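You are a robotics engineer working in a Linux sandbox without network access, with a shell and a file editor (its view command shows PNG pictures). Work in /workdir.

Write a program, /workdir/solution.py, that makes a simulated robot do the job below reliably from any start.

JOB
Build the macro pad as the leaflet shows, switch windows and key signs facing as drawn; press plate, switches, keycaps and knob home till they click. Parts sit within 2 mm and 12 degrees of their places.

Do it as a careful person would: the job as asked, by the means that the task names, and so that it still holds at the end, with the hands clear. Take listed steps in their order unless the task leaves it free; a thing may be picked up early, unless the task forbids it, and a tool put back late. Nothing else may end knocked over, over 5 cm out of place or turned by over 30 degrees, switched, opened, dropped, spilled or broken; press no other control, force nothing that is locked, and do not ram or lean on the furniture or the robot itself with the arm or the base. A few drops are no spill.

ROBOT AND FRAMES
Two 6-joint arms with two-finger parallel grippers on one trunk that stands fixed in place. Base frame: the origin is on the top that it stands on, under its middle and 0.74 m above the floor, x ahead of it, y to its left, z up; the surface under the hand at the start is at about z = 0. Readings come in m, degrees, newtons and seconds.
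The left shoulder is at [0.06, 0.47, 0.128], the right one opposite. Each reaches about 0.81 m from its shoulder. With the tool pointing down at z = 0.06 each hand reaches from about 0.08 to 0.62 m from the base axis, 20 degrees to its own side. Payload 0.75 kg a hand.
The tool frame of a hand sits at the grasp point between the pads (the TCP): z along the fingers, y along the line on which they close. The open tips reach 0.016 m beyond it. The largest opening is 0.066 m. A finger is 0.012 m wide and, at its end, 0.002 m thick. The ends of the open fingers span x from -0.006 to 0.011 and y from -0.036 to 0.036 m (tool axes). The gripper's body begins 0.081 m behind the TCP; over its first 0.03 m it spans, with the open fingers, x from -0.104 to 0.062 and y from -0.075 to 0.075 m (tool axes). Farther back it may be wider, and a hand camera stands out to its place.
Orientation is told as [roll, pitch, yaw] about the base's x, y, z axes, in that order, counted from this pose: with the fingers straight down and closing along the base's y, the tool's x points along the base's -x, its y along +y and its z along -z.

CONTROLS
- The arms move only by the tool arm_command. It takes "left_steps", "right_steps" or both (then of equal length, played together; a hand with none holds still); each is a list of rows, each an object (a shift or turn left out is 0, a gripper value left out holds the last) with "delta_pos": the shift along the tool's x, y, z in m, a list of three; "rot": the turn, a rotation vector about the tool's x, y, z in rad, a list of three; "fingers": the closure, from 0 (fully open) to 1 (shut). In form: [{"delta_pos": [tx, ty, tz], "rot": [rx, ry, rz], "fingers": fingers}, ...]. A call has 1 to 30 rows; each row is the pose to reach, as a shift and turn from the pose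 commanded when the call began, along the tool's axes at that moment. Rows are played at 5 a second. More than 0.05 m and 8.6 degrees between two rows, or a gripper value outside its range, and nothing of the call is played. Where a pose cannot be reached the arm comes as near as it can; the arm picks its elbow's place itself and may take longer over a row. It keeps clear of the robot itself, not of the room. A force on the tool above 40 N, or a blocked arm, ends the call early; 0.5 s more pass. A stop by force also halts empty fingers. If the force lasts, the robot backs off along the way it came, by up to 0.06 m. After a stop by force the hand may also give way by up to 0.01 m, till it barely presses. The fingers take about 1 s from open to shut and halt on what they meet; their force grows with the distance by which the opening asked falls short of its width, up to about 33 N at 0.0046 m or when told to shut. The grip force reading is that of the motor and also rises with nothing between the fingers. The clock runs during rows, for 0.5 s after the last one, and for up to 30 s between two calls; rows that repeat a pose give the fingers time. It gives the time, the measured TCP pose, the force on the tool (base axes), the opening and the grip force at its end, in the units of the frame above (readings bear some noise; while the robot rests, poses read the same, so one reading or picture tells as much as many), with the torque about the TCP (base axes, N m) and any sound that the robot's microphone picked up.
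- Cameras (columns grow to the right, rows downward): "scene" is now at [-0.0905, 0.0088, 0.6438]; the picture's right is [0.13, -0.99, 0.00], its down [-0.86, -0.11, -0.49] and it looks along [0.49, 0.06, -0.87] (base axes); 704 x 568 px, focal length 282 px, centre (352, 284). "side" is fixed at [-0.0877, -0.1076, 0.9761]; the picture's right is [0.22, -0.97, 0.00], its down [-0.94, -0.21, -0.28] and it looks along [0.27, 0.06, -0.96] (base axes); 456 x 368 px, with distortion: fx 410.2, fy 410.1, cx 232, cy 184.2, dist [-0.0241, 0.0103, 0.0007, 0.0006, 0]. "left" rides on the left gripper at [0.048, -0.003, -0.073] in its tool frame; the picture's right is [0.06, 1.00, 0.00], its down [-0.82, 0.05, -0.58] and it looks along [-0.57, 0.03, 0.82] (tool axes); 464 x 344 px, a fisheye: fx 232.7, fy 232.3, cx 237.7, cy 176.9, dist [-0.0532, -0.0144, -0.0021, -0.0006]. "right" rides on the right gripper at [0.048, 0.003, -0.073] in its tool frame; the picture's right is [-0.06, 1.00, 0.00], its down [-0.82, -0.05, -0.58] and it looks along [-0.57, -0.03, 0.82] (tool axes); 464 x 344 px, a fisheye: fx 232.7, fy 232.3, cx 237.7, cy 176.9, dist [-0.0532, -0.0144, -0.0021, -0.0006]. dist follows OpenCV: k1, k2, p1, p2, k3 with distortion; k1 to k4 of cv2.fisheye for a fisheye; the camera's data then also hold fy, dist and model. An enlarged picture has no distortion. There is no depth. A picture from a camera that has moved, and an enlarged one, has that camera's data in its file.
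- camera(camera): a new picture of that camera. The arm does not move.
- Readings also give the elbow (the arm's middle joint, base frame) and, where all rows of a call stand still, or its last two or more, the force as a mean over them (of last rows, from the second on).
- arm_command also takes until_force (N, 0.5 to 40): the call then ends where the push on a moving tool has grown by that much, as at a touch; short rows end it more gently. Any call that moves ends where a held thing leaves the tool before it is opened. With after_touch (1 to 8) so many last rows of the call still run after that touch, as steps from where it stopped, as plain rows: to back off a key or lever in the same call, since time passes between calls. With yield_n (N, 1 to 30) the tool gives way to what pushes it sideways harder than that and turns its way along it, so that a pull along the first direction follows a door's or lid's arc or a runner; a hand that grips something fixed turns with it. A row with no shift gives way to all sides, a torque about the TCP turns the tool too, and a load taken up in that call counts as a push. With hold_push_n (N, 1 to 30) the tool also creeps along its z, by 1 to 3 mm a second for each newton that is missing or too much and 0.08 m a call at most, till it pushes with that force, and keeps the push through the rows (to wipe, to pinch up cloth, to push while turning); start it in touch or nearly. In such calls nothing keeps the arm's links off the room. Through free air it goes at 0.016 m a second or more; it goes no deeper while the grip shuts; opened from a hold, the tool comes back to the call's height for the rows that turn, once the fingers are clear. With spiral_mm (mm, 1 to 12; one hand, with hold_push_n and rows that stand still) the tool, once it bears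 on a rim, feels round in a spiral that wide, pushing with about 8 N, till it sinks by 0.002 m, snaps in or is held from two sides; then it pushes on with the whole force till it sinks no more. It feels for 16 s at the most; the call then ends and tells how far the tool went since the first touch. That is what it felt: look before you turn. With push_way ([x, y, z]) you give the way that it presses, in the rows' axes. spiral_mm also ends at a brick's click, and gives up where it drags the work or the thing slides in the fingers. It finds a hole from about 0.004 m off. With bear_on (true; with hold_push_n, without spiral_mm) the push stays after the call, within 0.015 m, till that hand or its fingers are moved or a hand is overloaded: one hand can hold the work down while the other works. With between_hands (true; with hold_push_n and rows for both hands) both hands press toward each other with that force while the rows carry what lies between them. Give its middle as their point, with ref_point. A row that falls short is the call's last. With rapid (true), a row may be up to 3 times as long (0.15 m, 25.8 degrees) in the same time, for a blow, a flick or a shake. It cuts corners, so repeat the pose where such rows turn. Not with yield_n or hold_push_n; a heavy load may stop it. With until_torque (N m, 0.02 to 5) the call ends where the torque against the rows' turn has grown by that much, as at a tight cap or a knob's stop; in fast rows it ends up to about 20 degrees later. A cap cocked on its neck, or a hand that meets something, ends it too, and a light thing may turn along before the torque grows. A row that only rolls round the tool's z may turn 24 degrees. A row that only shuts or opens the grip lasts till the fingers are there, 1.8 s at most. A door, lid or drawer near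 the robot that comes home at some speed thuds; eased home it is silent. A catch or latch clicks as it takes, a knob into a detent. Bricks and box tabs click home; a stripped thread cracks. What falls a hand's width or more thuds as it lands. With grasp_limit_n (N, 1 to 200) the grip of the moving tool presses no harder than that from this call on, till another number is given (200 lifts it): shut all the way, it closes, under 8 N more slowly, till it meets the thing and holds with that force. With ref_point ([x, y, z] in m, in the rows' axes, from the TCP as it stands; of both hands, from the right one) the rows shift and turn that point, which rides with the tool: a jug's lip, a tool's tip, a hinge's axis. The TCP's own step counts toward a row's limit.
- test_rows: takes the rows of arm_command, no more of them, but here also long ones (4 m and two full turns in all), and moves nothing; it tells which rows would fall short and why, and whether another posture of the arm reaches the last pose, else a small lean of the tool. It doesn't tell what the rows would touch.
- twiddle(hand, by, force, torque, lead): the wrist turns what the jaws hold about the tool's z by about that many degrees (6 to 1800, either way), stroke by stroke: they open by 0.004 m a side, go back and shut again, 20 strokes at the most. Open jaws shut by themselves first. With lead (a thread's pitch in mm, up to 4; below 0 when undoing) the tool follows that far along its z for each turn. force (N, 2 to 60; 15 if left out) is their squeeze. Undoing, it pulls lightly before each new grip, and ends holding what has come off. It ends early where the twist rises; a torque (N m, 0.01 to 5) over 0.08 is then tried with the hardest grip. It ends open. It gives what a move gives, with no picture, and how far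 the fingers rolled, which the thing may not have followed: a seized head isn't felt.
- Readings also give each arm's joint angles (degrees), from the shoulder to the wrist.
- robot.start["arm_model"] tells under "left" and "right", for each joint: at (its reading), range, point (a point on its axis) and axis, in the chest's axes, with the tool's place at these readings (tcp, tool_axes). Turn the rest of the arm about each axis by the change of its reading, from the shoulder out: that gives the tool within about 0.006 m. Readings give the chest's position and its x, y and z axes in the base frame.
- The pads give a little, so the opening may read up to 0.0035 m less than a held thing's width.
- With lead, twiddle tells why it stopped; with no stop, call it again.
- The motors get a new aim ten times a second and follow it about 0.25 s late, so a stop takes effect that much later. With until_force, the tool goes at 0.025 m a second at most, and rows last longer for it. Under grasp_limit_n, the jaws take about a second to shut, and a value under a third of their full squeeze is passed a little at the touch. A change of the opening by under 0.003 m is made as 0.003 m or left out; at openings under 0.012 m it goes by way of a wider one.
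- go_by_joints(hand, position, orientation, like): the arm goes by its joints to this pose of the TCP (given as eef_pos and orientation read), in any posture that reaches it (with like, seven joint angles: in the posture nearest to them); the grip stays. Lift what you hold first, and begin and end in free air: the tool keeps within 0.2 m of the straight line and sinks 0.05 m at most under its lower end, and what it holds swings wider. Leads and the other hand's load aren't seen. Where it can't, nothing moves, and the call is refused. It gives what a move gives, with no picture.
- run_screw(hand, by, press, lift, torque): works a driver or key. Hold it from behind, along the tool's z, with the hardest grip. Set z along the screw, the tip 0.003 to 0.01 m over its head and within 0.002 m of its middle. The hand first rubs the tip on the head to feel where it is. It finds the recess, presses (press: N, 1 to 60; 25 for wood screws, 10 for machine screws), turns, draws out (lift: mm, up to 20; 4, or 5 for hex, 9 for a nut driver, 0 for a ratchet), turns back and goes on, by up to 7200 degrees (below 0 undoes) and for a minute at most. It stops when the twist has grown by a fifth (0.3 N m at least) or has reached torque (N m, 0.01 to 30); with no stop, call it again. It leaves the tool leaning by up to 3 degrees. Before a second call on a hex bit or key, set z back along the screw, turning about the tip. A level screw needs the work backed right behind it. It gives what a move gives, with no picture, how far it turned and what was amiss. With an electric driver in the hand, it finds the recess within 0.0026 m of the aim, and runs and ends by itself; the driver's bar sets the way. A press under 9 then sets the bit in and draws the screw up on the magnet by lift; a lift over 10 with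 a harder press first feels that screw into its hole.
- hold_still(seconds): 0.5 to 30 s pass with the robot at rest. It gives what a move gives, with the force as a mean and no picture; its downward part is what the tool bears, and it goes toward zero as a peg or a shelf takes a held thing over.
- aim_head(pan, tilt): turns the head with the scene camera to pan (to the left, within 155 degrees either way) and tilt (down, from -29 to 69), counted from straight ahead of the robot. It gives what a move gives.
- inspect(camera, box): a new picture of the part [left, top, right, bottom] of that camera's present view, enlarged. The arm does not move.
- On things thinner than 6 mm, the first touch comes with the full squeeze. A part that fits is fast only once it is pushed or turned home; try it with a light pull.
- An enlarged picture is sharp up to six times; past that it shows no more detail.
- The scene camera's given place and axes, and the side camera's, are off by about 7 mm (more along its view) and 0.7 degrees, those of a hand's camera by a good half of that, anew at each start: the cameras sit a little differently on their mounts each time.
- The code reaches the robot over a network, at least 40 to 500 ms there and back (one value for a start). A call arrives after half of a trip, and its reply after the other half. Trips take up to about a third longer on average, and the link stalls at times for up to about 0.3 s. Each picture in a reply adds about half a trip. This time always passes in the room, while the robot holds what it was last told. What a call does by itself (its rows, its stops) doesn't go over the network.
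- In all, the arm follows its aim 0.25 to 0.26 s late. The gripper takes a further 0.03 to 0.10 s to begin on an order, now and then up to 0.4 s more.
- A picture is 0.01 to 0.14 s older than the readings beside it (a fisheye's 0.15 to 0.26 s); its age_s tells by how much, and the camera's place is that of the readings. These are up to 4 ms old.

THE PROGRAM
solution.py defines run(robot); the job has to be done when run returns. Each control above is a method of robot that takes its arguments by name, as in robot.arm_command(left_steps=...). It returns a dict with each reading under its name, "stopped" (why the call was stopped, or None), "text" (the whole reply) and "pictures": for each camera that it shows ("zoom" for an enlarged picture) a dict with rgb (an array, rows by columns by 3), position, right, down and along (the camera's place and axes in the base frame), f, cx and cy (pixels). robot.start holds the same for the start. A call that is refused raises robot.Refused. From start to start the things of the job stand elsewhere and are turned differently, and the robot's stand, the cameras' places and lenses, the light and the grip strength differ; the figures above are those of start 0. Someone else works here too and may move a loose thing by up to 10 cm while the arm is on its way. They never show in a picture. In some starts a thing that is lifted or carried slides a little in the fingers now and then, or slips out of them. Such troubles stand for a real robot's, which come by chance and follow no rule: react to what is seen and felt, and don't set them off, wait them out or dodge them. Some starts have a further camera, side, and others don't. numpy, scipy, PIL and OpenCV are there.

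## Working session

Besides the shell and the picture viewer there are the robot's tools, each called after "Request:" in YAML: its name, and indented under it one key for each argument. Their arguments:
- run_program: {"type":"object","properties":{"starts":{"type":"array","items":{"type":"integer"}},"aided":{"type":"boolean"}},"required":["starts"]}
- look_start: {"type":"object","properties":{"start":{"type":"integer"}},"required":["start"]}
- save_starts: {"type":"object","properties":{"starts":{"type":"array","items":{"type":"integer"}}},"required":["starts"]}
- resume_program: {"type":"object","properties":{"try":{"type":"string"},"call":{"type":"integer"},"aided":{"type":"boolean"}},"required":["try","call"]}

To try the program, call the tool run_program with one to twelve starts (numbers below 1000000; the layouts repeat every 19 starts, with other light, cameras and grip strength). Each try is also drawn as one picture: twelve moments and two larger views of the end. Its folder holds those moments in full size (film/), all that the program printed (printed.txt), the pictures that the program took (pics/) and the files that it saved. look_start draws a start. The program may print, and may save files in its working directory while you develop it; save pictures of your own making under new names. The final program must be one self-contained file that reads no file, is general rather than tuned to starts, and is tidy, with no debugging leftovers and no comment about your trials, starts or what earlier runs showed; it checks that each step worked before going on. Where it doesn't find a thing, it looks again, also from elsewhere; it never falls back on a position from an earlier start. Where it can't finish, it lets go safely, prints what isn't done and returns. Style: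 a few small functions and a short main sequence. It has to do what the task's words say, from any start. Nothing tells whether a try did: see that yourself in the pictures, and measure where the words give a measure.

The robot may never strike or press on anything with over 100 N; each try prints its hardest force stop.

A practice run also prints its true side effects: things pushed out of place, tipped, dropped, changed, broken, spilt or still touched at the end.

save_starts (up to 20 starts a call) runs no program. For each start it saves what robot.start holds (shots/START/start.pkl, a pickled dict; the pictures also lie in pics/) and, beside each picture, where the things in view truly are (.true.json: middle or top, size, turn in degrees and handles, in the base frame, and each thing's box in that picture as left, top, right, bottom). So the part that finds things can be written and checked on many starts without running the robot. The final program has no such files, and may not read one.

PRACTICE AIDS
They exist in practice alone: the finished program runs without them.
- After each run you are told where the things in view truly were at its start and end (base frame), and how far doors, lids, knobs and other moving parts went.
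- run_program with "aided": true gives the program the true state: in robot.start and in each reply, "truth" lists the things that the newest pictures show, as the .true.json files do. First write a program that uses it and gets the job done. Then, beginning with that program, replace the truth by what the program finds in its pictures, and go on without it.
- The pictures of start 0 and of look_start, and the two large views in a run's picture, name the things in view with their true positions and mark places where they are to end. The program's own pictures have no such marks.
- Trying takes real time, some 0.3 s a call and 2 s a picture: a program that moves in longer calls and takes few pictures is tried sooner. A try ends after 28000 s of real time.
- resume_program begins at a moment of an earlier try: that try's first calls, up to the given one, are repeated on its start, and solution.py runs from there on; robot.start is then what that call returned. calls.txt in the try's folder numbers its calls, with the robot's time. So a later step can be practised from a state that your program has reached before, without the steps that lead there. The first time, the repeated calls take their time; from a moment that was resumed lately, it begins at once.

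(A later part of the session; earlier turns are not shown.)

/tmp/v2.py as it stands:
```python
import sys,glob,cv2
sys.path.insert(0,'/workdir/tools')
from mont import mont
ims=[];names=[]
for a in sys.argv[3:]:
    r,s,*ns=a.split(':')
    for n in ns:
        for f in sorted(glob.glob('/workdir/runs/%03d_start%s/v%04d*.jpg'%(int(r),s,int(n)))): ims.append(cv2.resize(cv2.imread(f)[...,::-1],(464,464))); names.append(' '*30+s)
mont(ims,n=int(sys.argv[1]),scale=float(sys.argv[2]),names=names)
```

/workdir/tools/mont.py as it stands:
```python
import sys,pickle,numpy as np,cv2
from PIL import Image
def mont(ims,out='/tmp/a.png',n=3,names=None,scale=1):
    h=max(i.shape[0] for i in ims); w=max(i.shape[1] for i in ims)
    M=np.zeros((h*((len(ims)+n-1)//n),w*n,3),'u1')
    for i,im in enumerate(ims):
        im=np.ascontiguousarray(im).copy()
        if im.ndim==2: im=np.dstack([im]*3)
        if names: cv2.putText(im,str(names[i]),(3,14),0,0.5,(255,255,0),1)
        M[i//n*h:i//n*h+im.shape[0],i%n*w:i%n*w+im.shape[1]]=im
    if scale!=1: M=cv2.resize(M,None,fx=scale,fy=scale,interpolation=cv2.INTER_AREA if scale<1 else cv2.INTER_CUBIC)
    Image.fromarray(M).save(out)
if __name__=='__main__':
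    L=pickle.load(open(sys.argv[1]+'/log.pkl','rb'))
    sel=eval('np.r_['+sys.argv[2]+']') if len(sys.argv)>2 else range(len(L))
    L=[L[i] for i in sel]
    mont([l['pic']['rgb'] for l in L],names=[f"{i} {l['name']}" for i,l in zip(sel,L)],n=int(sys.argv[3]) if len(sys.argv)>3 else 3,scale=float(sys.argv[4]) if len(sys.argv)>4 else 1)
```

```bash
cd /workdir; python3 /tmp/v2.py 3 1 40:47:112:138:164:190:357:526; grep survey runs/040_start47/log.txt | cut -c1-80
```

```text
survey plate 0.74 [-194.   59.]; teal cap 0.84 [260. -52.]; orange cap 0.83 [ 18
survey plate 0.73 [-194.   59.]; teal cap 0.83 [260. -52.]; orange cap 0.83 [ 18
survey plate 0.74 [-194.   59.]; teal cap 0.83 [260. -52.]; orange cap 0.83 [ 18
survey plate 0.74 [-194.   59.]; teal cap 0.83 [260. -52.]; orange cap 0.83 [ 18
survey plate 0.74 [-194.   58.]; teal cap 0.84 [260. -52.]; orange cap 0.83 [ 18
survey plate 0.74 [-194.   58.]; teal cap 0.83 [260. -52.]; orange cap 0.83 [ 18
```

View /tmp/a.png

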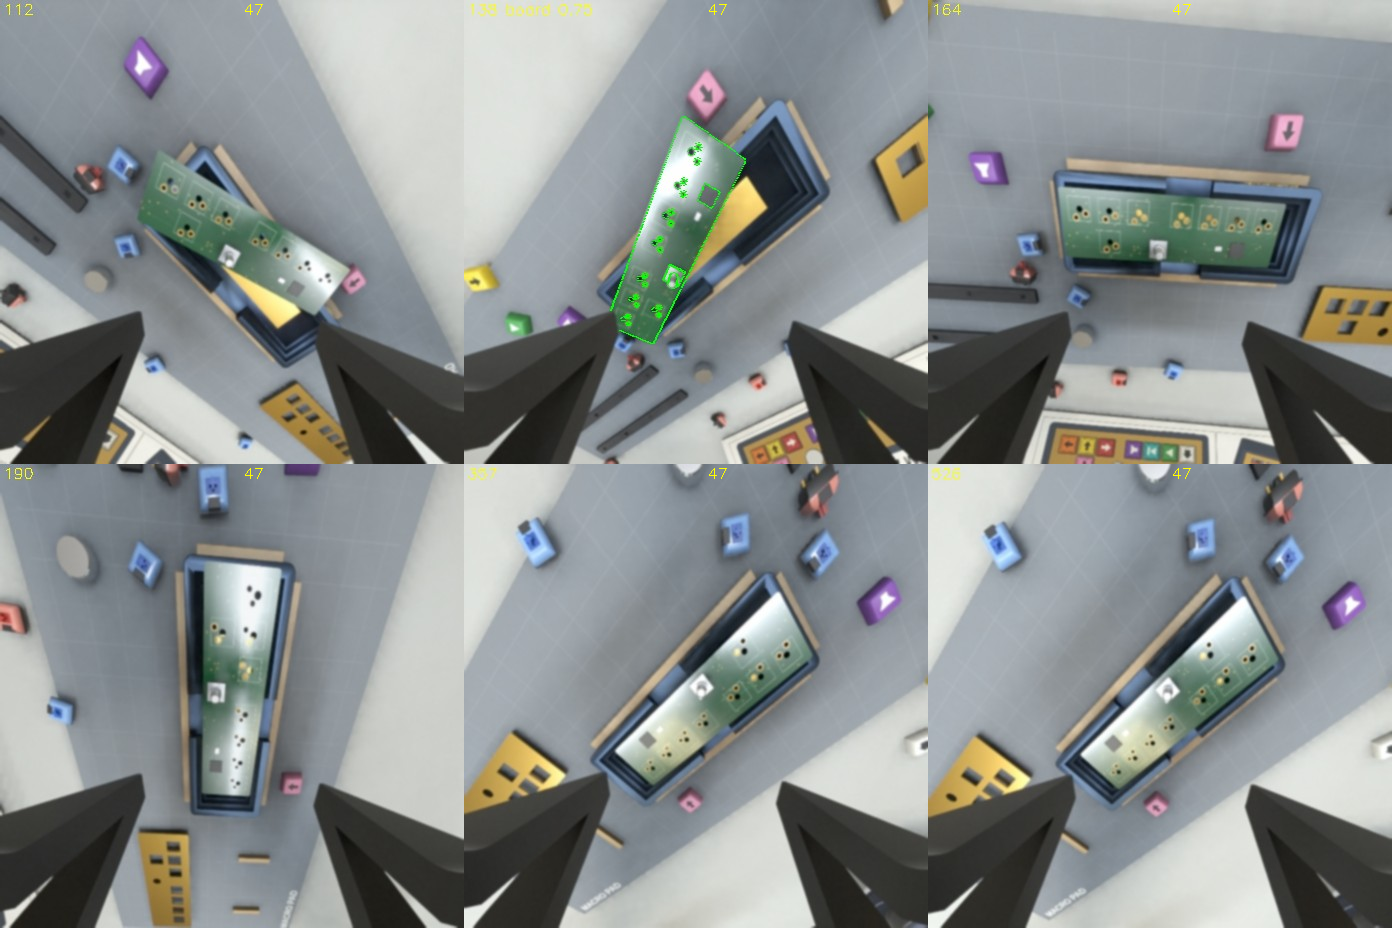

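```bash
cd /workdir; wc -l src/*.py; cat src/a_geom.py src/b_model.py
```

```text
   64 src/a_geom.py
   85 src/b_model.py
  123 src/c_see.py
   99 src/d_parts.py
  200 src/e_find.py
  252 src/f_arm.py
  268 src/g_bench.py
  268 src/h_job.py
 1359 total
import re
from collections import namedtuple
from dataclasses import dataclass
from functools import lru_cache
from itertools import product

import cv2
import numpy as np
from scipy.ndimage import gaussian_filter
from scipy.spatial import ConvexHull
from scipy.spatial.distance import cdist
from scipy.spatial.transform import Rotation

# ---------------------------------------------------------------- frames (mm, degrees)

X, Y, Z = np.eye(3)


def frame(axes=np.eye(3), origin=(0, 0, 0)):
    T = np.eye(4)
    T[:3, :3], T[:3, 3] = axes, origin
    return T


def shift(*xyz):
    return frame(origin=np.ravel(xyz))


def turn(vector):
    return frame(Rotation.from_rotvec(np.array(vector, float), degrees=True).as_matrix())


def inv(T):
    return frame(T[:3, :3].T, -T[:3, :3].T @ T[:3, 3])


def carry(T, points):
    return np.asarray(points) @ T[:3, :3].T + T[:3, 3]


def length(v):
    return np.linalg.norm(v, axis=-1)


def unit(v):
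    return v / (length(v)[..., None] + 1e-12)


def twist(T):
    """A frame as six numbers: shift and rotation vector."""
    return np.r_[T[:3, 3], Rotation.from_matrix(T[:3, :3]).as_rotvec(degrees=True)]


def from_twist(v):
    return shift(v[:3]) @ turn(v[3:])


def angle(a, b):
    return np.degrees(np.arccos(np.clip(unit(a) @ unit(b), -1, 1)))


def swing(a, b):
    """The shortest turn that takes direction a to direction b."""
    return turn(unit(np.cross(a, b) + 1e-9 * X) * angle(a, b))

# ---------------------------------------------------------------- solid models

COLOURS = {
    "none": (.62, .63, .63), "mat": (.47, .50, .55), "rack": (.12, .12, .12), "wood": (.95, .78, .55),
    "brass": (.80, .58, .17), "rim": (.22, .28, .38), "black": (.14, .14, .14), "window": (.30, .30, .30),
    "light": (1.1, 1.1, 1.05), "board": (.2, .47, .3), "steel": (.60, .58, .53), "mirror": [np.nan] * 3,
    "red top": (1, .56, .48), "blue top": (.54, .72, 1), "red stem": (.80, .28, .25), "blue stem": (.23, .39, .79),
    "white": (.74, .73, .69), "green": (.28, .64, .30), "teal": (.18, .64, .66), "purple": (.58, .33, .75),
    "red": (.70, .21, .19), "yellow": (.92, .79, .20), "orange": (.95, .52, .19), "pink": (.98, .58, .78)}
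COLOURS.update({name + " shade": np.multiply(rgb, .6) for name, rgb in COLOURS.items()})
OPPONENT = np.array([(.58, .58, .58), (1.4, -1.4, 0), (.8, .8, -1.6)], "f4").T
TINT = np.sqrt(np.array(list(COLOURS.values()), "f4")) @ OPPONENT


class Model:
    """A union of convex solids, each given by a colour's name and its corners."""

    def __init__(self, solids, step=.5):
        planes, points, ways = [], [], []
        for _, corners in solids:
            hull = ConvexHull(corners)
            planes.append(np.unique(hull.equations.round(5), axis=0))
            folds = (hull.equations[:, None, :3] * hull.equations[hull.neighbors, :3]).sum(2) < .9995
            for i, k in zip(*np.nonzero(folds & (hull.neighbors > np.arange(len(folds))[:, None]))):
                a, b = hull.points[np.delete(hull.simplices[i], k)]
                n = max(1, int(length(b - a) / step))
                points.append(np.linspace(a, b, 2 * n + 1)[1::2])
                ways.append(np.tile(unit(b - a), (n, 1)))
        self.solids, self.points, self.ways = solids, np.vstack(points), np.vstack(ways)
        self.planes = [p.astype("f4") for p in planes]
        self.labels = [list(COLOURS).index(name) for name, _ in solids]
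        self.corners = np.vstack([corners for _, corners in solids])
        self.middle = (self.corners.min(0) + self.corners.max(0)) / 2
        self.centres = np.array([np.mean(corners, 0) for _, corners in solids])
        self.radii = np.array([length(corners - c).max() for (_, corners), c in zip(solids, self.centres)])
        self.levers = np.cross(np.eye(3), self.centres[:, None]).astype("f4")

    def cast(self, origins, rays):
        """How far along each ray the model is met, and with which colour."""
        depth, label = np.full(len(rays), np.inf, "f4"), np.zeros(len(rays), int)
        origins, ways, rays = (a.T.astype("f4") for a in np.broadcast_arrays(origins, unit(rays), rays))
        moments = np.cross(origins, ways, axis=0)
        for planes, colour, lever, radius in zip(self.planes, self.labels, self.levers, self.radii):
            k = np.flatnonzero(((lever @ ways - moments) ** 2).sum(0) < radius ** 2)
            if not len(k):
                continue
            slope = planes[:, :3] @ rays[:, k] + 1e-12
            t = -(planes[:, :3] @ origins[:, k] + planes[:, 3:]) / slope
            enter, leave = np.where(slope < 0, t, 0).max(0), np.where(slope > 0, t, 1e9).min(0)
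            hit = (enter < leave) & (enter < depth[k])
            depth[k[hit]], label[k[hit]] = enter[hit], colour
        return depth, label

    def distance(self, points, most=20):
        """A lower bound of each point's distance from the model; negative inside."""
        gap = np.full(len(points), most, float)
        for planes, k in zip(self.planes, cdist(self.centres, points) < self.radii[:, None] + most):
            gap[k] = np.minimum(gap[k], (planes[:, :3] @ points[k].T + planes[:, 3:]).max(0))
        return gap


def slab(xs, ys, zs):
    return [(x, y, z) for x in xs for y in ys for z in zs]


def box(width, depth, *zs, r=0):
    """Corners of a centred rectangle, rounded by r, at the heights zs."""
    return [(sx * (width / 2 - r * a), sy * (depth / 2 - r * b), z) for z in zs
            for sx in (-1, 1) for sy in (-1, 1) for a, b in ((0, 1), (.293, .293), (1, 0))]


def disc(size, *zs, at=(0, 0), n=12):
    return [(at[0] + size / 2 * np.cos(a), at[1] + size / 2 * np.sin(a), z)
            for a in np.arange(n) * 2 * np.pi / n for z in zs]


def faced(colour, corners):
    """A prism with a coloured top and dark sides."""
    top = np.max(corners, 0)[2] - .05
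    return [(colour, np.maximum(corners, [-1e9, -1e9, top])), ("black", np.minimum(corners, [1e9, 1e9, top]))]


def placed(solids, T):
    return [(name, carry(T, corners)) for name, corners in solids]
```

```bash
cd /workdir; cat src/c_see.py src/d_parts.py
```

```text
# ---------------------------------------------------------------- fitting models to pictures


def camera_pose(picture):
    axes = Rotation.from_matrix(np.c_[picture["right"], picture["down"], picture["along"]])
    return frame(axes.as_matrix(), 1000 * np.array(picture["position"]))


def unsigned(v):
    """Vectors in the plane with their angles doubled, so that opposite ones are equal."""
    return np.stack([v[..., 0] ** 2 - v[..., 1] ** 2, 2 * v[..., 0] * v[..., 1]], -1)


class View:
    """An undistorted picture and its camera's pose. A thing is a pair of a model and a pose."""

    def __init__(self, picture, pose):
        self.pose, self.f, self.centre = pose, picture["f"], np.array([picture["cx"], picture["cy"]]) - .5
        self.size = np.array(picture["rgb"].shape[1::-1])
        self.soft = cv2.GaussianBlur(np.sqrt(picture["rgb"].astype("f4") / 255) @ OPPONENT, (0, 0), 1)

    def depth(self, points):
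        return (points - self.pose[:3, 3]) @ self.pose[:3, 2]

    def pixels(self, points):
        points = carry(inv(self.pose), points)
        return self.f * points[..., :2] / np.maximum(points[..., 2:], 1) + self.centre

    def rays(self, uv):
        return (uv - self.centre) / self.f @ self.pose[:3, :2].T + self.pose[:3, 2]

    def sample(self, uv, grain):
        """Colours at a grid of pixels, averaged over grain pixels."""
        grain = max(1., grain)
        low = np.clip(uv.min((0, 1)) - 2 * grain, 0, self.size - 4 * grain).astype(int)
        high = np.maximum(uv.max((0, 1)) + 3 * grain, low + 4 * grain).astype(int)
        small = cv2.resize(self.soft[low[1]:high[1], low[0]:high[0]], None, fx=1 / grain, fy=1 / grain,
                           interpolation=cv2.INTER_AREA)
        return cv2.remap(small, ((uv - low + .5) / grain - .5).astype("f4"), None, cv2.INTER_LINEAR,
                         borderMode=cv2.BORDER_REPLICATE)

    def facing(self, point):
        """A frame at the point with its z along the line of sight."""
        return shift(point) @ swing(Z, point - self.pose[:3, 3])

    def trace(self, things, uv):
        """Depth and colour of the nearest thing at these pixels."""
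        rays = self.rays(uv)
        depth, label = np.array([model.cast(carry(inv(T), self.pose[:3, 3]), rays @ T[:3, :3])
                                 for model, T in things]).swapaxes(0, 1)
        return depth.min(0), label[depth.argmin(0), np.arange(len(uv))].astype(int)

    def outline(self, model, T, others=()):
        """Visible model points where the colour changes, with the normal and the change there."""
        P, things = carry(T, model.points), [(model, T), *others]
        uv, depth = self.pixels(P), self.depth(P)
        normal = unit(self.pixels(P + .01 * model.ways @ T[:3, :3].T) - uv)[:, ::-1] * [-1, 1]
        k = np.flatnonzero((depth > 5) & (uv > 4).all(1) & (uv < self.size - 5).all(1))
        k = k[self.trace(things, uv[k])[0] > depth[k] - .15]
        (near_a, a), (near_b, b) = (self.trace(things, uv[k] + side * normal[k]) for side in (-.8, .8))
        edge = (TINT[a] != TINT[b]).any(1) & (np.abs(np.minimum(near_a, near_b) / depth[k] - 1) < 10 / self.f)
        return model.points[k[edge]], normal[k[edge]], np.nan_to_num(TINT[b[edge]] - TINT[a[edge]])

    def edges(self, uv, normal, change, reach):
        """Distance along each normal to the best matching edge, and that edge's strength."""
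        steps = np.arange(-reach - 2, reach + 3)
        line = (uv[:, None] + steps[:, None] * normal[:, None]).astype("f4")
        profile = cv2.remap(self.soft, line, None, cv2.INTER_LINEAR, borderMode=cv2.BORDER_REPLICATE)
        slope = (profile[:, 2:] - profile[:, :-2]) / 2
        match = np.maximum((slope * change[:, None]).sum(2), 0) + .08 * np.abs(slope[..., 0])
        match /= length(change)[:, None] + .03
        a, b, c = match[:, :-2], match[:, 1:-1], match[:, 2:]
        peaks = b * ((b >= a) & (b >= c)) * np.exp(-(steps[2:-2] / reach) ** 2)
        best = np.arange(len(uv)), peaks.argmax(1)
        fine = np.clip((a - c)[best] / np.minimum(2 * (a - 2 * b + c)[best], -1e-9), -.5, .5)
        return steps[2:-2][best[1]] + fine, np.minimum(peaks[best] / .02, 1)

    def fit(self, model, T, others=(), reaches=(2, 1.2, .8, .5, .4), slack=(20, 20)):
        """Pull the outline onto the picture's edges; gives the pose and a score from 0 to 1."""
        start, v, stiff = T, np.zeros(6), np.repeat(slack, 6 // len(slack)) ** -2.
        for reach in reaches:
            points, normal, change = self.outline(model, T, others)
            if len(points) < 20:
                return T, 0
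            reach = max(3, int(reach * self.f / np.median(self.depth(carry(T, points)))))
            uv = self.pixels(carry(T, points))
            distance, weight = self.edges(uv, normal, change, reach)

            def miss(v):
                return ((self.pixels(carry(start @ from_twist(v), points)) - uv) * normal).sum(1) - distance
            J = (np.array([miss(v + e) for e in .01 * np.eye(6)]) - miss(v)) / .01
            for spread in np.maximum(reach * np.array([.5, .35, .25, .2]), .6):
                r = miss(v)
                W = J * weight / (1 + (r / spread) ** 2) ** 2 / 4
                v = v - np.linalg.solve(W @ J.T + np.diag(stiff), W @ r + stiff * v)
            T = start @ from_twist(v)
        return T, np.mean(weight * np.exp(-miss(v) ** 2 / 2))

    def slide(self, model, guesses, reach, others=()):
        """Slide each guess over the picture by up to reach; gives poses and their matches, the best first."""
        scale = self.f / max(self.depth(guesses[0][:3, 3]), 80)
        grain, found = max(1, reach * scale / 24), []
        corners = np.vstack([self.pixels(carry(T, model.corners)) for T in guesses]).clip(0, self.size)
        low, high = np.floor(corners.min(0) - 26 * grain), corners.max(0) + 26 * grain
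        small = self.sample(np.dstack(np.meshgrid(*map(np.arange, low, high, [grain] * 2))), grain)
        slope = np.stack(np.gradient(cv2.GaussianBlur(small, (0, 0), .8), axis=(1, 0)), 2)
        size = np.linalg.norm(slope, axis=(2, 3))[..., None]
        cues = np.dstack([slope.reshape(*size.shape[:2], 6) / (size + .02),
                          unsigned(slope[..., 0]) / (size ** 2 + 2 * np.median(size) ** 2 + 1e-9)])
        for T in guesses:
            points, normal, change = self.outline(model, T, others)
            cells = np.round((self.pixels(carry(T, points)) - low) / grain - 24).astype(int)
            wanted = np.c_[normal.repeat(3, 1) * np.tile(unit(change), 2), unsigned(normal) * ~change.any(1)[:, None]]
            match = sum((cues[v:v + 49, u:u + 49] @ w for (u, v), w in zip(cells, wanted.astype("f4"))), np.zeros((49, 49)))
            v, u = np.unravel_index(match.argmax(), match.shape)
            found.append((shift(self.pose[:3, :2] @ [u - 24, v - 24] * grain / scale) @ T, match.max() / (len(points) + 20)))
        return sorted(found, key=lambda pair: -pair[1])

    def seek(self, model, guesses, reach, others=(), keep=3, **options):
        """Fit the first guess and the few that match best after sliding, and keep the best fit."""
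        starts = [guesses[0]] + [T for T, _ in self.slide(model, guesses, reach, others)[:keep]]
        return max((self.fit(model, T, others, **options) for T in starts), key=lambda pair: pair[1])

# ---------------------------------------------------------------- the kit
# Pad frame: origin in the middle of the fitted plate's top face, x to the right, y to the back.

ORIGIN = np.eye(4)
KEYS = dict(zip(["white", "green", "teal", "purple", "red", "yellow", "orange", "pink"], 19.05 * np.array(
    [(-3.25, -.5), (-2.25, -.5), (-1.25, -.5), (-.25, -.5), (1.25, -.5), (2.25, -.5), (3.25, -.5), (2.25, .5)])))
SHAFT, PINS = np.array([9.525, 12]), [(-3.81, 2.54), (2.54, 5.08)]
RIM, MAT, TABLE = 1.5, -19.5, -29.5
ARROW = [[(4.7, 0), (.2, 4), (.2, -4)], [(.3, 1.55), (.3, -1.55), (-4.6, 1.55), (-4.6, -1.55)]]
SIGNS = {
    "white": ("black", 0, [[(0, 4.7), (-4.7, .2), (4.7, .2)], [(-2.9, .3), (2.9, .3), (-2.9, -4.2), (2.9, -4.2)]]),
    "green": ("light", 0, [[(4.3, 0), (-3.2, 4.3), (-3.2, -4.3)]]),
    "teal": ("light", 0, [[(1.8, 0), (-4.5, 4), (-4.5, -4)], [(2.1, 3.9), (2.1, -3.9), (4.2, 3.9), (4.2, -3.9)]]),
    "purple": ("light", 0, [[(-4.4, 1.8), (-4.4, -1.8), (0, 1.8), (0, -1.8)],
                            [(-1.4, 1.8), (-1.4, -1.8), (2.7, 4.7), (2.7, -4.7)]]),
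    "red": ("light", 180, ARROW), "orange": ("black", 0, ARROW),
    "yellow": ("black", -90, ARROW), "pink": ("black", 90, ARROW)}


def case_solids():
    shell = np.array(box(169.4, 62.4, MAT, RIM, r=4.4))
    solids = [("black", box(161, 62.2, MAT, MAT + 8.9)), ("brass", box(99.6, 24.4, MAT, MAT + 9.6)),
              ("brass", slab((-70.6, -34), (-32, -30), (MAT + 8, MAT + 15.3)))]
    for s in (-1, 1):
        solids += [("rim", np.maximum(shell, [78.3, -99, -99]) * [s, 1, 1]),
                   ("black", slab((78.25 * s, 79 * s), (-25.4, 25.4), (MAT, RIM - .05)))]
        for t in (-1, 1):
            solids += [("rim", slab((15 * s, 78.3 * s), (25.4 * t, 31.2 * t), (MAT, RIM))),
                       ("black", slab((15.05 * s, 78.3 * s), (25.35 * t, 26 * t), (MAT, RIM - .05)))]
    return solids


def mat_solids():
    solids = [("mat", slab((-290, 290), (-100, 131.5), (TABLE, MAT)))]
    for s in (-1, 1):
        solids += [("wood", slab((-78.7, 78.7), (32.3 * s, 38.3 * s), (MAT, MAT + 6))),
                   ("wood", slab((85.7 * s, 91.7 * s), (-24.4, 24.4), (MAT, MAT + 6))),
                   ("wood", slab(45 * s + np.array([-198, -192]), (-48.5, -17.5), (MAT, MAT + 6.5))),
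                   ("rack", slab((117, 270.5), 22 * s + np.array([76.5, 87.5]), (MAT, MAT + 6)))]
    return solids


def leaflet_solids():
    return placed([("light", slab((-212, 212), (0, 302), (-4, 0))), ("black", slab((8, 195), (12, 78), (-1, .1))),
                   ("brass", slab((17, 186), (20, 71), (-1, .2)))], turn(60 * X))


def board_solids():
    holes = [(colour, disc(size, -1, top, at=key + at, n=8)) for key in KEYS.values()
             for colour, size, top, places in (("black", 4, .03, [0]), ("brass", 4.3, .02, PINS), ("black", 2.5, .04, PINS))
             for at in places]
    return holes + faced("board", box(148, 42, -1.6, 0, r=1.3)) + faced("light", np.add(box(12, 12, 0, 3), [*SHAFT, 0])) + [
        ("steel", disc(6, 0, 19.4, at=SHAFT)), ("black", np.add(box(10.3, 10.3, 0, 1), [-47, 10, 0]))]


def plate_solids():
    h, (x, y) = 6.8, KEYS["pink"]
    bars = np.sort([-78, 78, *(key[0] + side for key in list(KEYS.values())[:7] for side in (-h, h))])
    pieces = [((-78, 78), ys) for ys in ((-25, -y - h), (h - y, y - h), (y + h, 25))]
    pieces += [(xs, (y - h, y + h)) for xs in ((-78, x - h), (x + h, 78))]
    pieces += [(xs, (-y - h, h - y)) for xs in bars.reshape(-1, 2)]
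    return sum((faced("brass", slab(xs, ys, (-1.5, 0))) for xs, ys in pieces), [("black", disc(8.6, -1, .02, at=SHAFT))])


def switch_solids(colour):
    return [("black", box(15.6, 15.6, 0, .9, r=.6)), ("black", box(13.7, 13.7, 0, -3.3, r=.5) + box(12.13, 12.13, -5.07, r=.5)),
            ("black", disc(3.75, -5, -7.2, n=8) + disc(2.2, -8.1, n=8)), ("window", slab((-3.15, 3.15), (-3.65, -7.15), (1.3, 6.2))),
            (colour + " top", box(14.6, 14.6, .9, r=.7) + box(14.15, 14.15, 3.6, r=.7) + box(10.9, 10.9, 6.07, r=.7)),
            *((colour + " stem", box(*size)) for size in ((7, 5.47, 6, 6.37), (4, 1.27, 6, 10.3), (1.27, 4, 6, 10.3))),
            *(("brass", np.add(box(1.3, .4, -5, -8), [*pin, 0])) for pin in PINS)]


def cap_solids(colour):
    ink, heading, shapes = SIGNS[colour]
    sign = [(ink, [(x, y, z) for x, y in shape for z in (10, 10.83)]) for shape in shapes]
    return placed(sign, turn(Z * heading)) + [
        (colour, box(18, 18, 0, r=1.1) + box(14.9, 14.9, 9.55, r=1.4) + box(13.75, 13.75, 10.8, r=1.4)),
        (colour + " shade", box(15.5, 15.5, -.02, 1)), (colour, disc(5.6, -.04, 1))]


def knob_solids():
    return [("mirror shade", disc(18.1, 0, 14.4, n=16) + disc(16.6, 15.1, n=16)), ("mirror", disc(16.6, 15, 15.12, n=24))]


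SWITCHES = ["red switch", "blue switch"]
MODELS = {"board": Model(board_solids(), 1), "plate": Model(plate_solids(), 1), "knob": Model(knob_solids()),
          **{name: Model(switch_solids(name.split()[0])) for name in SWITCHES},
          **{colour + " cap": Model(cap_solids(colour)) for colour in KEYS}}
FLAT = {"plate": ((1, 0, -1), 35, cv2.subtract), "board": ((1, 0, 0), 11, cv2.absdiff)}
SMALL = [name for name in MODELS if name not in FLAT]
BORE = Model([("black", disc(6.4, 0, .01))], .25)
JIG, LEAFLET = Model(case_solids() + mat_solids(), 2), Model(leaflet_solids(), 6)
PLATE_REST = shift(-195, 60, MAT + 8.5)
GROUND = Model(mat_solids() + [("none", box(2000, 2000, TABLE - 99, TABLE))]
               + placed([("wood", slab((x - 3, x + 3), (-20.5, 20.5), (-8.5, -1.8))) for x in (-52.5, 52.5)], PLATE_REST), 99)
STAND = Model([("black", corners) for corners in (
    disc(106, 0, 42), box(70, 70, 42, 60) + box(56, 56, 110), disc(50, 100) + disc(54, 500, at=(-140, 0)),
    *(disc(236, 0, 20, at=(60, y)) for y in (-470, 470)))], 99)
```

```bash
cd /workdir; cat src/e_find.py
```

```text
# ---------------------------------------------------------------- recognising loose parts

SURE, SPAN = .4, 11
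GRID = np.stack(np.meshgrid(*[1.5 * (np.arange(19 + SPAN) - 9 - SPAN // 2 - .5)] * 2, [0]), -1)[:, :, 0]
INNER = GRID[2:-2, 2:-2]


@dataclass(eq=False)
class Part:
    name: str
    pose: np.ndarray
    score: float
    model = property(lambda self: MODELS[self.name])
    thing = property(lambda self: (self.model, self.pose))
    middle = property(lambda self: carry(self.pose, self.model.middle))


def patterns(patches):
    """Band-passed brightness and colour of square patches, for every shift of a window, as unit vectors."""
    patches = np.asarray(patches, "f4")
    bands = gaussian_filter(patches, (0, .6, .6, 0)) - gaussian_filter(patches, (0, 3, 3, 0))
    windows = np.lib.stride_tricks.sliding_window_view(bands, (20, 20), (1, 2))
    return unit(windows.reshape(*windows.shape[:3], -1))


def drawing(model, axes):
    """The pattern of the model as seen along the z of these axes."""
    points = carry(shift(model.middle) @ axes, INNER.reshape(-1, 3) - 30 * Z)
    points = np.vstack([points + axes[:3, :2] @ d for d in ((.2, .55), (-.55, .2), (-.2, -.55), (.55, -.2))])
    labels = model.cast(points, np.tile(axes[:3, 2], (len(points), 1)))[1]
    return patterns([TINT[labels].reshape(4, *INNER.shape).mean(0)])[0, 3, 3]


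@lru_cache(None)
def gallery(name, n=200):
    z, around = np.linspace(-1, 1, 2 * n + 1)[1::2], np.arange(n) * np.pi * (3 - 5 ** .5)
    axes = [swing(Z, (r * np.cos(a), r * np.sin(a), h)) for h, r, a in zip(z, np.sqrt(1 - z * z), around)]
    return axes, np.array([drawing(MODELS[name], a) for a in axes])


def patches(view, frames):
    uv = np.vstack([view.pixels(carry(T, GRID)) for T in frames])
    return patterns(view.sample(uv, .75 * view.f / view.depth(frames[0][:3, 3])).reshape(-1, *GRID.shape))


def rest_near(name, T):
    """The turn that takes the part into the nearest pose in which it rests on a level top."""
    tilts = (0, 31, 73, 90, 106, 123) if name in SWITCHES else (0, 102, 180)
    ups = np.array([(turn(Z * side) @ turn(X * tilt))[:3, 2] for tilt in tilts for side in range(0, 360, 90)])
    return swing(T[:3, :3] @ ups[np.argmax(ups @ T[2, :3])], Z)


def toppled(part):
    """The part as it comes to rest when it is let go."""
    rest = rest_near(part.name, part.pose) if part.name in SMALL else ORIGIN
    return Part(part.name, shift(part.middle) @ rest @ shift(-part.middle) @ part.pose, part.score)


def matched(view, name, guess, others=()):
    """The small part fitted from this guess, scored by its outline, its likeness and how well it rests."""
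    model = MODELS[name]
    T, score = view.fit(model, guess, others, slack=(8, 15))
    sight = view.facing(carry(T, model.middle))
    score *= drawing(model, frame((inv(T) @ sight)[:3, :3])) @ patches(view, [sight])[0, SPAN // 2, SPAN // 2]
    return Part(name, T, score * np.interp(length(twist(rest_near(name, T))), (4, 12), (1, .85)))


def quarters(T):
    return [T @ turn(Z * a) for a in range(0, 360, 90)]


def best(parts):
    return max(parts, key=lambda part: part.score, default=None)


def refit(view, part, reach, others):
    """The part fitted anew near where it is thought to be; a small one may turn out to face another way."""
    if part.name in FLAT:
        guesses = [part.pose @ turn(v) for v in product((0, -6, 6), (0, -6, 6), (0, -4, 4))]
        return Part(part.name, *view.seek(part.model, guesses, reach, others, 6, reaches=(5, 4, 3, 2, 1.2, .8, .5), slack=(10, 8)))
    ways = quarters(view.seek(part.model, [part.pose], reach, others, slack=(3, 2))[0])
    scores = [matched(view, part.name, T, others).score for T in ways] if part.name != "knob" else 0
    return Part(part.name, *view.fit(part.model, ways[np.argmax(np.multiply(scores, (1.1, 1, 1, 1)))], others, slack=(3, 2)))


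def heights(points, things):
    """The height of the topmost thing under or over each point."""
    above, down = np.c_[points[:, :2], np.full(len(points), 99)], np.tile(-Z, (len(points), 1))
    return 99 - np.min([model.cast(carry(inv(T), above), down @ T[:3, :3])[0] for model, T in things], 0)


def drop(model, T, ground):
    """How far the model can sink till it rests on the ground."""
    corners = carry(T, model.corners)
    return (corners[:, 2] - heights(corners, ground)).min()


def rested(view, model, T, ground):
    """The pose slid along the line of sight till the model lies on the ground."""
    sight = carry(T, model.middle) - view.pose[:3, 3]
    for _ in range(3):
        T = shift(-sight / sight[2] * drop(model, T, ground)) @ T
    return T


def knob_at(view, point, ground, others=()):
    """The knob, standing or lying near a point. It is a mirror, so only the run of its edges tells."""
    model = MODELS["knob"]
    centred = shift(-model.middle)
    guesses = [shift(point) @ rest @ centred for rest in (ORIGIN, *(turn(Z * a) @ turn(90 * X) for a in range(0, 180, 10)))]
    for reach in (12, 5):
        found = view.slide(model, [rested(view, model, T, ground) for T in guesses], reach, others)
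        guesses = [T for T, _ in found[:2]]
    T, score = found[0]
    far, near = sorted((T, T @ inv(centred) @ turn(180 * X) @ centred), key=lambda T: T[:3, 2] @ (T - view.pose)[:3, 3])
    return Part("knob", near if view.slide(BORE, [near], 2, others)[0][1] > .45 else far, 1.1 * score)


def likenesses(view, point, names):
    """Guesses at the small part round a point, from a gallery of its looks."""
    frames = [view.facing(point) @ turn(Z * roll) for roll in range(0, 360, 15)]
    seen = patches(view, frames).reshape(24 * SPAN ** 2, -1)
    for name in (name for name in names if name != "knob"):
        axes, drawn = gallery(name)
        match = (drawn @ seen.T).reshape(-1, SPAN ** 2)
        for k in np.argsort(-match.max(1))[:40]:
            v, u = 1.5 * (np.array(divmod(match[k].argmax(), SPAN)) - SPAN // 2)
            T, centred = frames[k % 24] @ shift(u, v, 0) @ inv(axes[k // 24]), shift(-MODELS[name].middle)
            rest = rest_near(name, T)
            yield Part(name, T @ centred, match[k].max() - .1)
            yield Part(name, shift(T[:3, 3]) @ rest @ frame(T[:3, :3]) @ centred, match[k].max() - length(twist(rest)) / 150)


def recognise(view, point, names, ground, others=(), expected=None):
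    """The small part that best explains the picture round a point; an expected one is given the benefit of doubt."""
    distinct = []
    for guess in sorted(likenesses(view, point, names), key=lambda part: -part.score):
        if len(distinct) < 7 and not any(other.name == guess.name and (
                other.pose * guess.pose)[:3, :3].sum(0).min() > .96 for other in distinct):
            distinct.append(guess)
    found = [matched(view, guess.name, guess.pose, others) for guess in distinct]
    if expected and expected.name != "knob":
        found.append(matched(view, expected.name, view.slide(expected.model, quarters(expected.pose), 10, others)[0][0], others))
        found[-1].score *= 1.15
    if "knob" in names and all(part.score < SURE for part in found):
        found.append(knob_at(view, point, ground, others))
    return best(found)


class Plan:
    """A picture laid out on a level plane, one cell to the mm."""

    def __init__(self, view, xs, ys, height=MAT):
        self.view, self.points = view, np.stack(np.meshgrid(np.arange(*xs), np.arange(*ys), [height]), -1)[:, :, 0]
        self.uv = view.pixels(self.points)
        self.colour = view.sample(self.uv, view.f / view.depth(self.points.mean((0, 1))))
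        self.free = ((self.uv > 30) & (self.uv < view.size - 30)).all(2)

    def hide(self, things):
        """Leave out the cells that show these things."""
        label = self.view.trace(things, self.uv[::2, ::2].reshape(-1, 2))[1].reshape(self.uv[::2, ::2].shape[:2])
        hidden = cv2.erode(cv2.dilate((label > 2).astype("u1"), np.ones((9, 9))), np.ones((7, 7)))
        self.free &= cv2.resize(hidden, self.free.shape[::-1]) == 0

    def flat_part(self, name, others=()):
        """The board or the plate, found by the pattern of its eight key holes."""
        weights, size, contrast = FLAT[name]
        shade = (100 + 150 * self.colour @ np.linalg.solve(OPPONENT, weights)).astype("u1")
        holes = contrast(cv2.medianBlur(shade, size), shade).clip(5, 30) - 5.
        holes = cv2.GaussianBlur(holes * self.free, (0, 0), 2.5)
        holes, (h, w), found = np.pad(np.sqrt(holes), 90), holes.shape, []
        for yaw, stretch in product(range(0, 360, 3), np.arange(.88, 1.13, .04)):
            cells = (np.add(list(KEYS.values()), [[(0, 2)], [(9.5, 2)]]) * [stretch, 1]) @ turn(-yaw * Z)[:2, :2]
            on, between = (sum(holes[v:v + h:2, u:u + w:2] for u, v in row) for row in (cells + 90.5).astype(int))
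            k = np.unravel_index((on - between).argmax(), on.shape)
            found.append((on[k] - between[k], yaw, self.points[::2, ::2][k]))
        _, yaw, point = max(found, key=lambda triple: triple[0])
        guesses = [shift(point) @ turn(Z * (yaw + c)) @ turn((a, b, 0))
                   for a in (-10, 0, 10) for b in (-12, -6, 0, 6, 12) for c in range(-6, 7, 2)]
        part = Part(name, *self.view.seek(MODELS[name], guesses, 6, others, 6, reaches=(3, 2, 1.5, 1, 1), slack=(8, 8)))
        return best([part, refit(self.view, part, 6, others)])

    def small_parts(self, names, ground, others=(), most=50, first=(), expected=None):
        """What lies at the points named first and at the spots that stand out from their surroundings."""
        levels = (128 + 120 * (self.colour - [1, 0, 0])).clip(0, 255).astype("u1")
        odd = np.minimum(length(cv2.absdiff(levels, cv2.medianBlur(levels, 45))) / 12, 1)
        lines = np.maximum(*(cv2.morphologyEx(odd, cv2.MORPH_OPEN, np.ones(k)) for k in ((1, 61), (61, 1))))
        odd, found = cv2.morphologyEx(odd - lines, cv2.MORPH_OPEN, np.ones((3, 3))).astype("f4"), []
        while len(found) < most:
            spots = cv2.GaussianBlur(odd * self.free, (0, 0), 5)
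            if spots.max() < .2 and len(found) >= len(first):
                break
            point = first[len(found)] if len(found) < len(first) else self.points.reshape(-1, 3)[spots.argmax()]
            found.append(part := recognise(self.view, point, names, ground, others, None if found else expected))
            self.free &= length(self.points - point) > 8
            if part.score > SURE:
                self.hide([part.thing])
        found.sort(key=lambda part: -part.score)
        return [part for i, part in enumerate(found) if all(length(part.middle - other.middle) > 11 for other in found[:i])]
```

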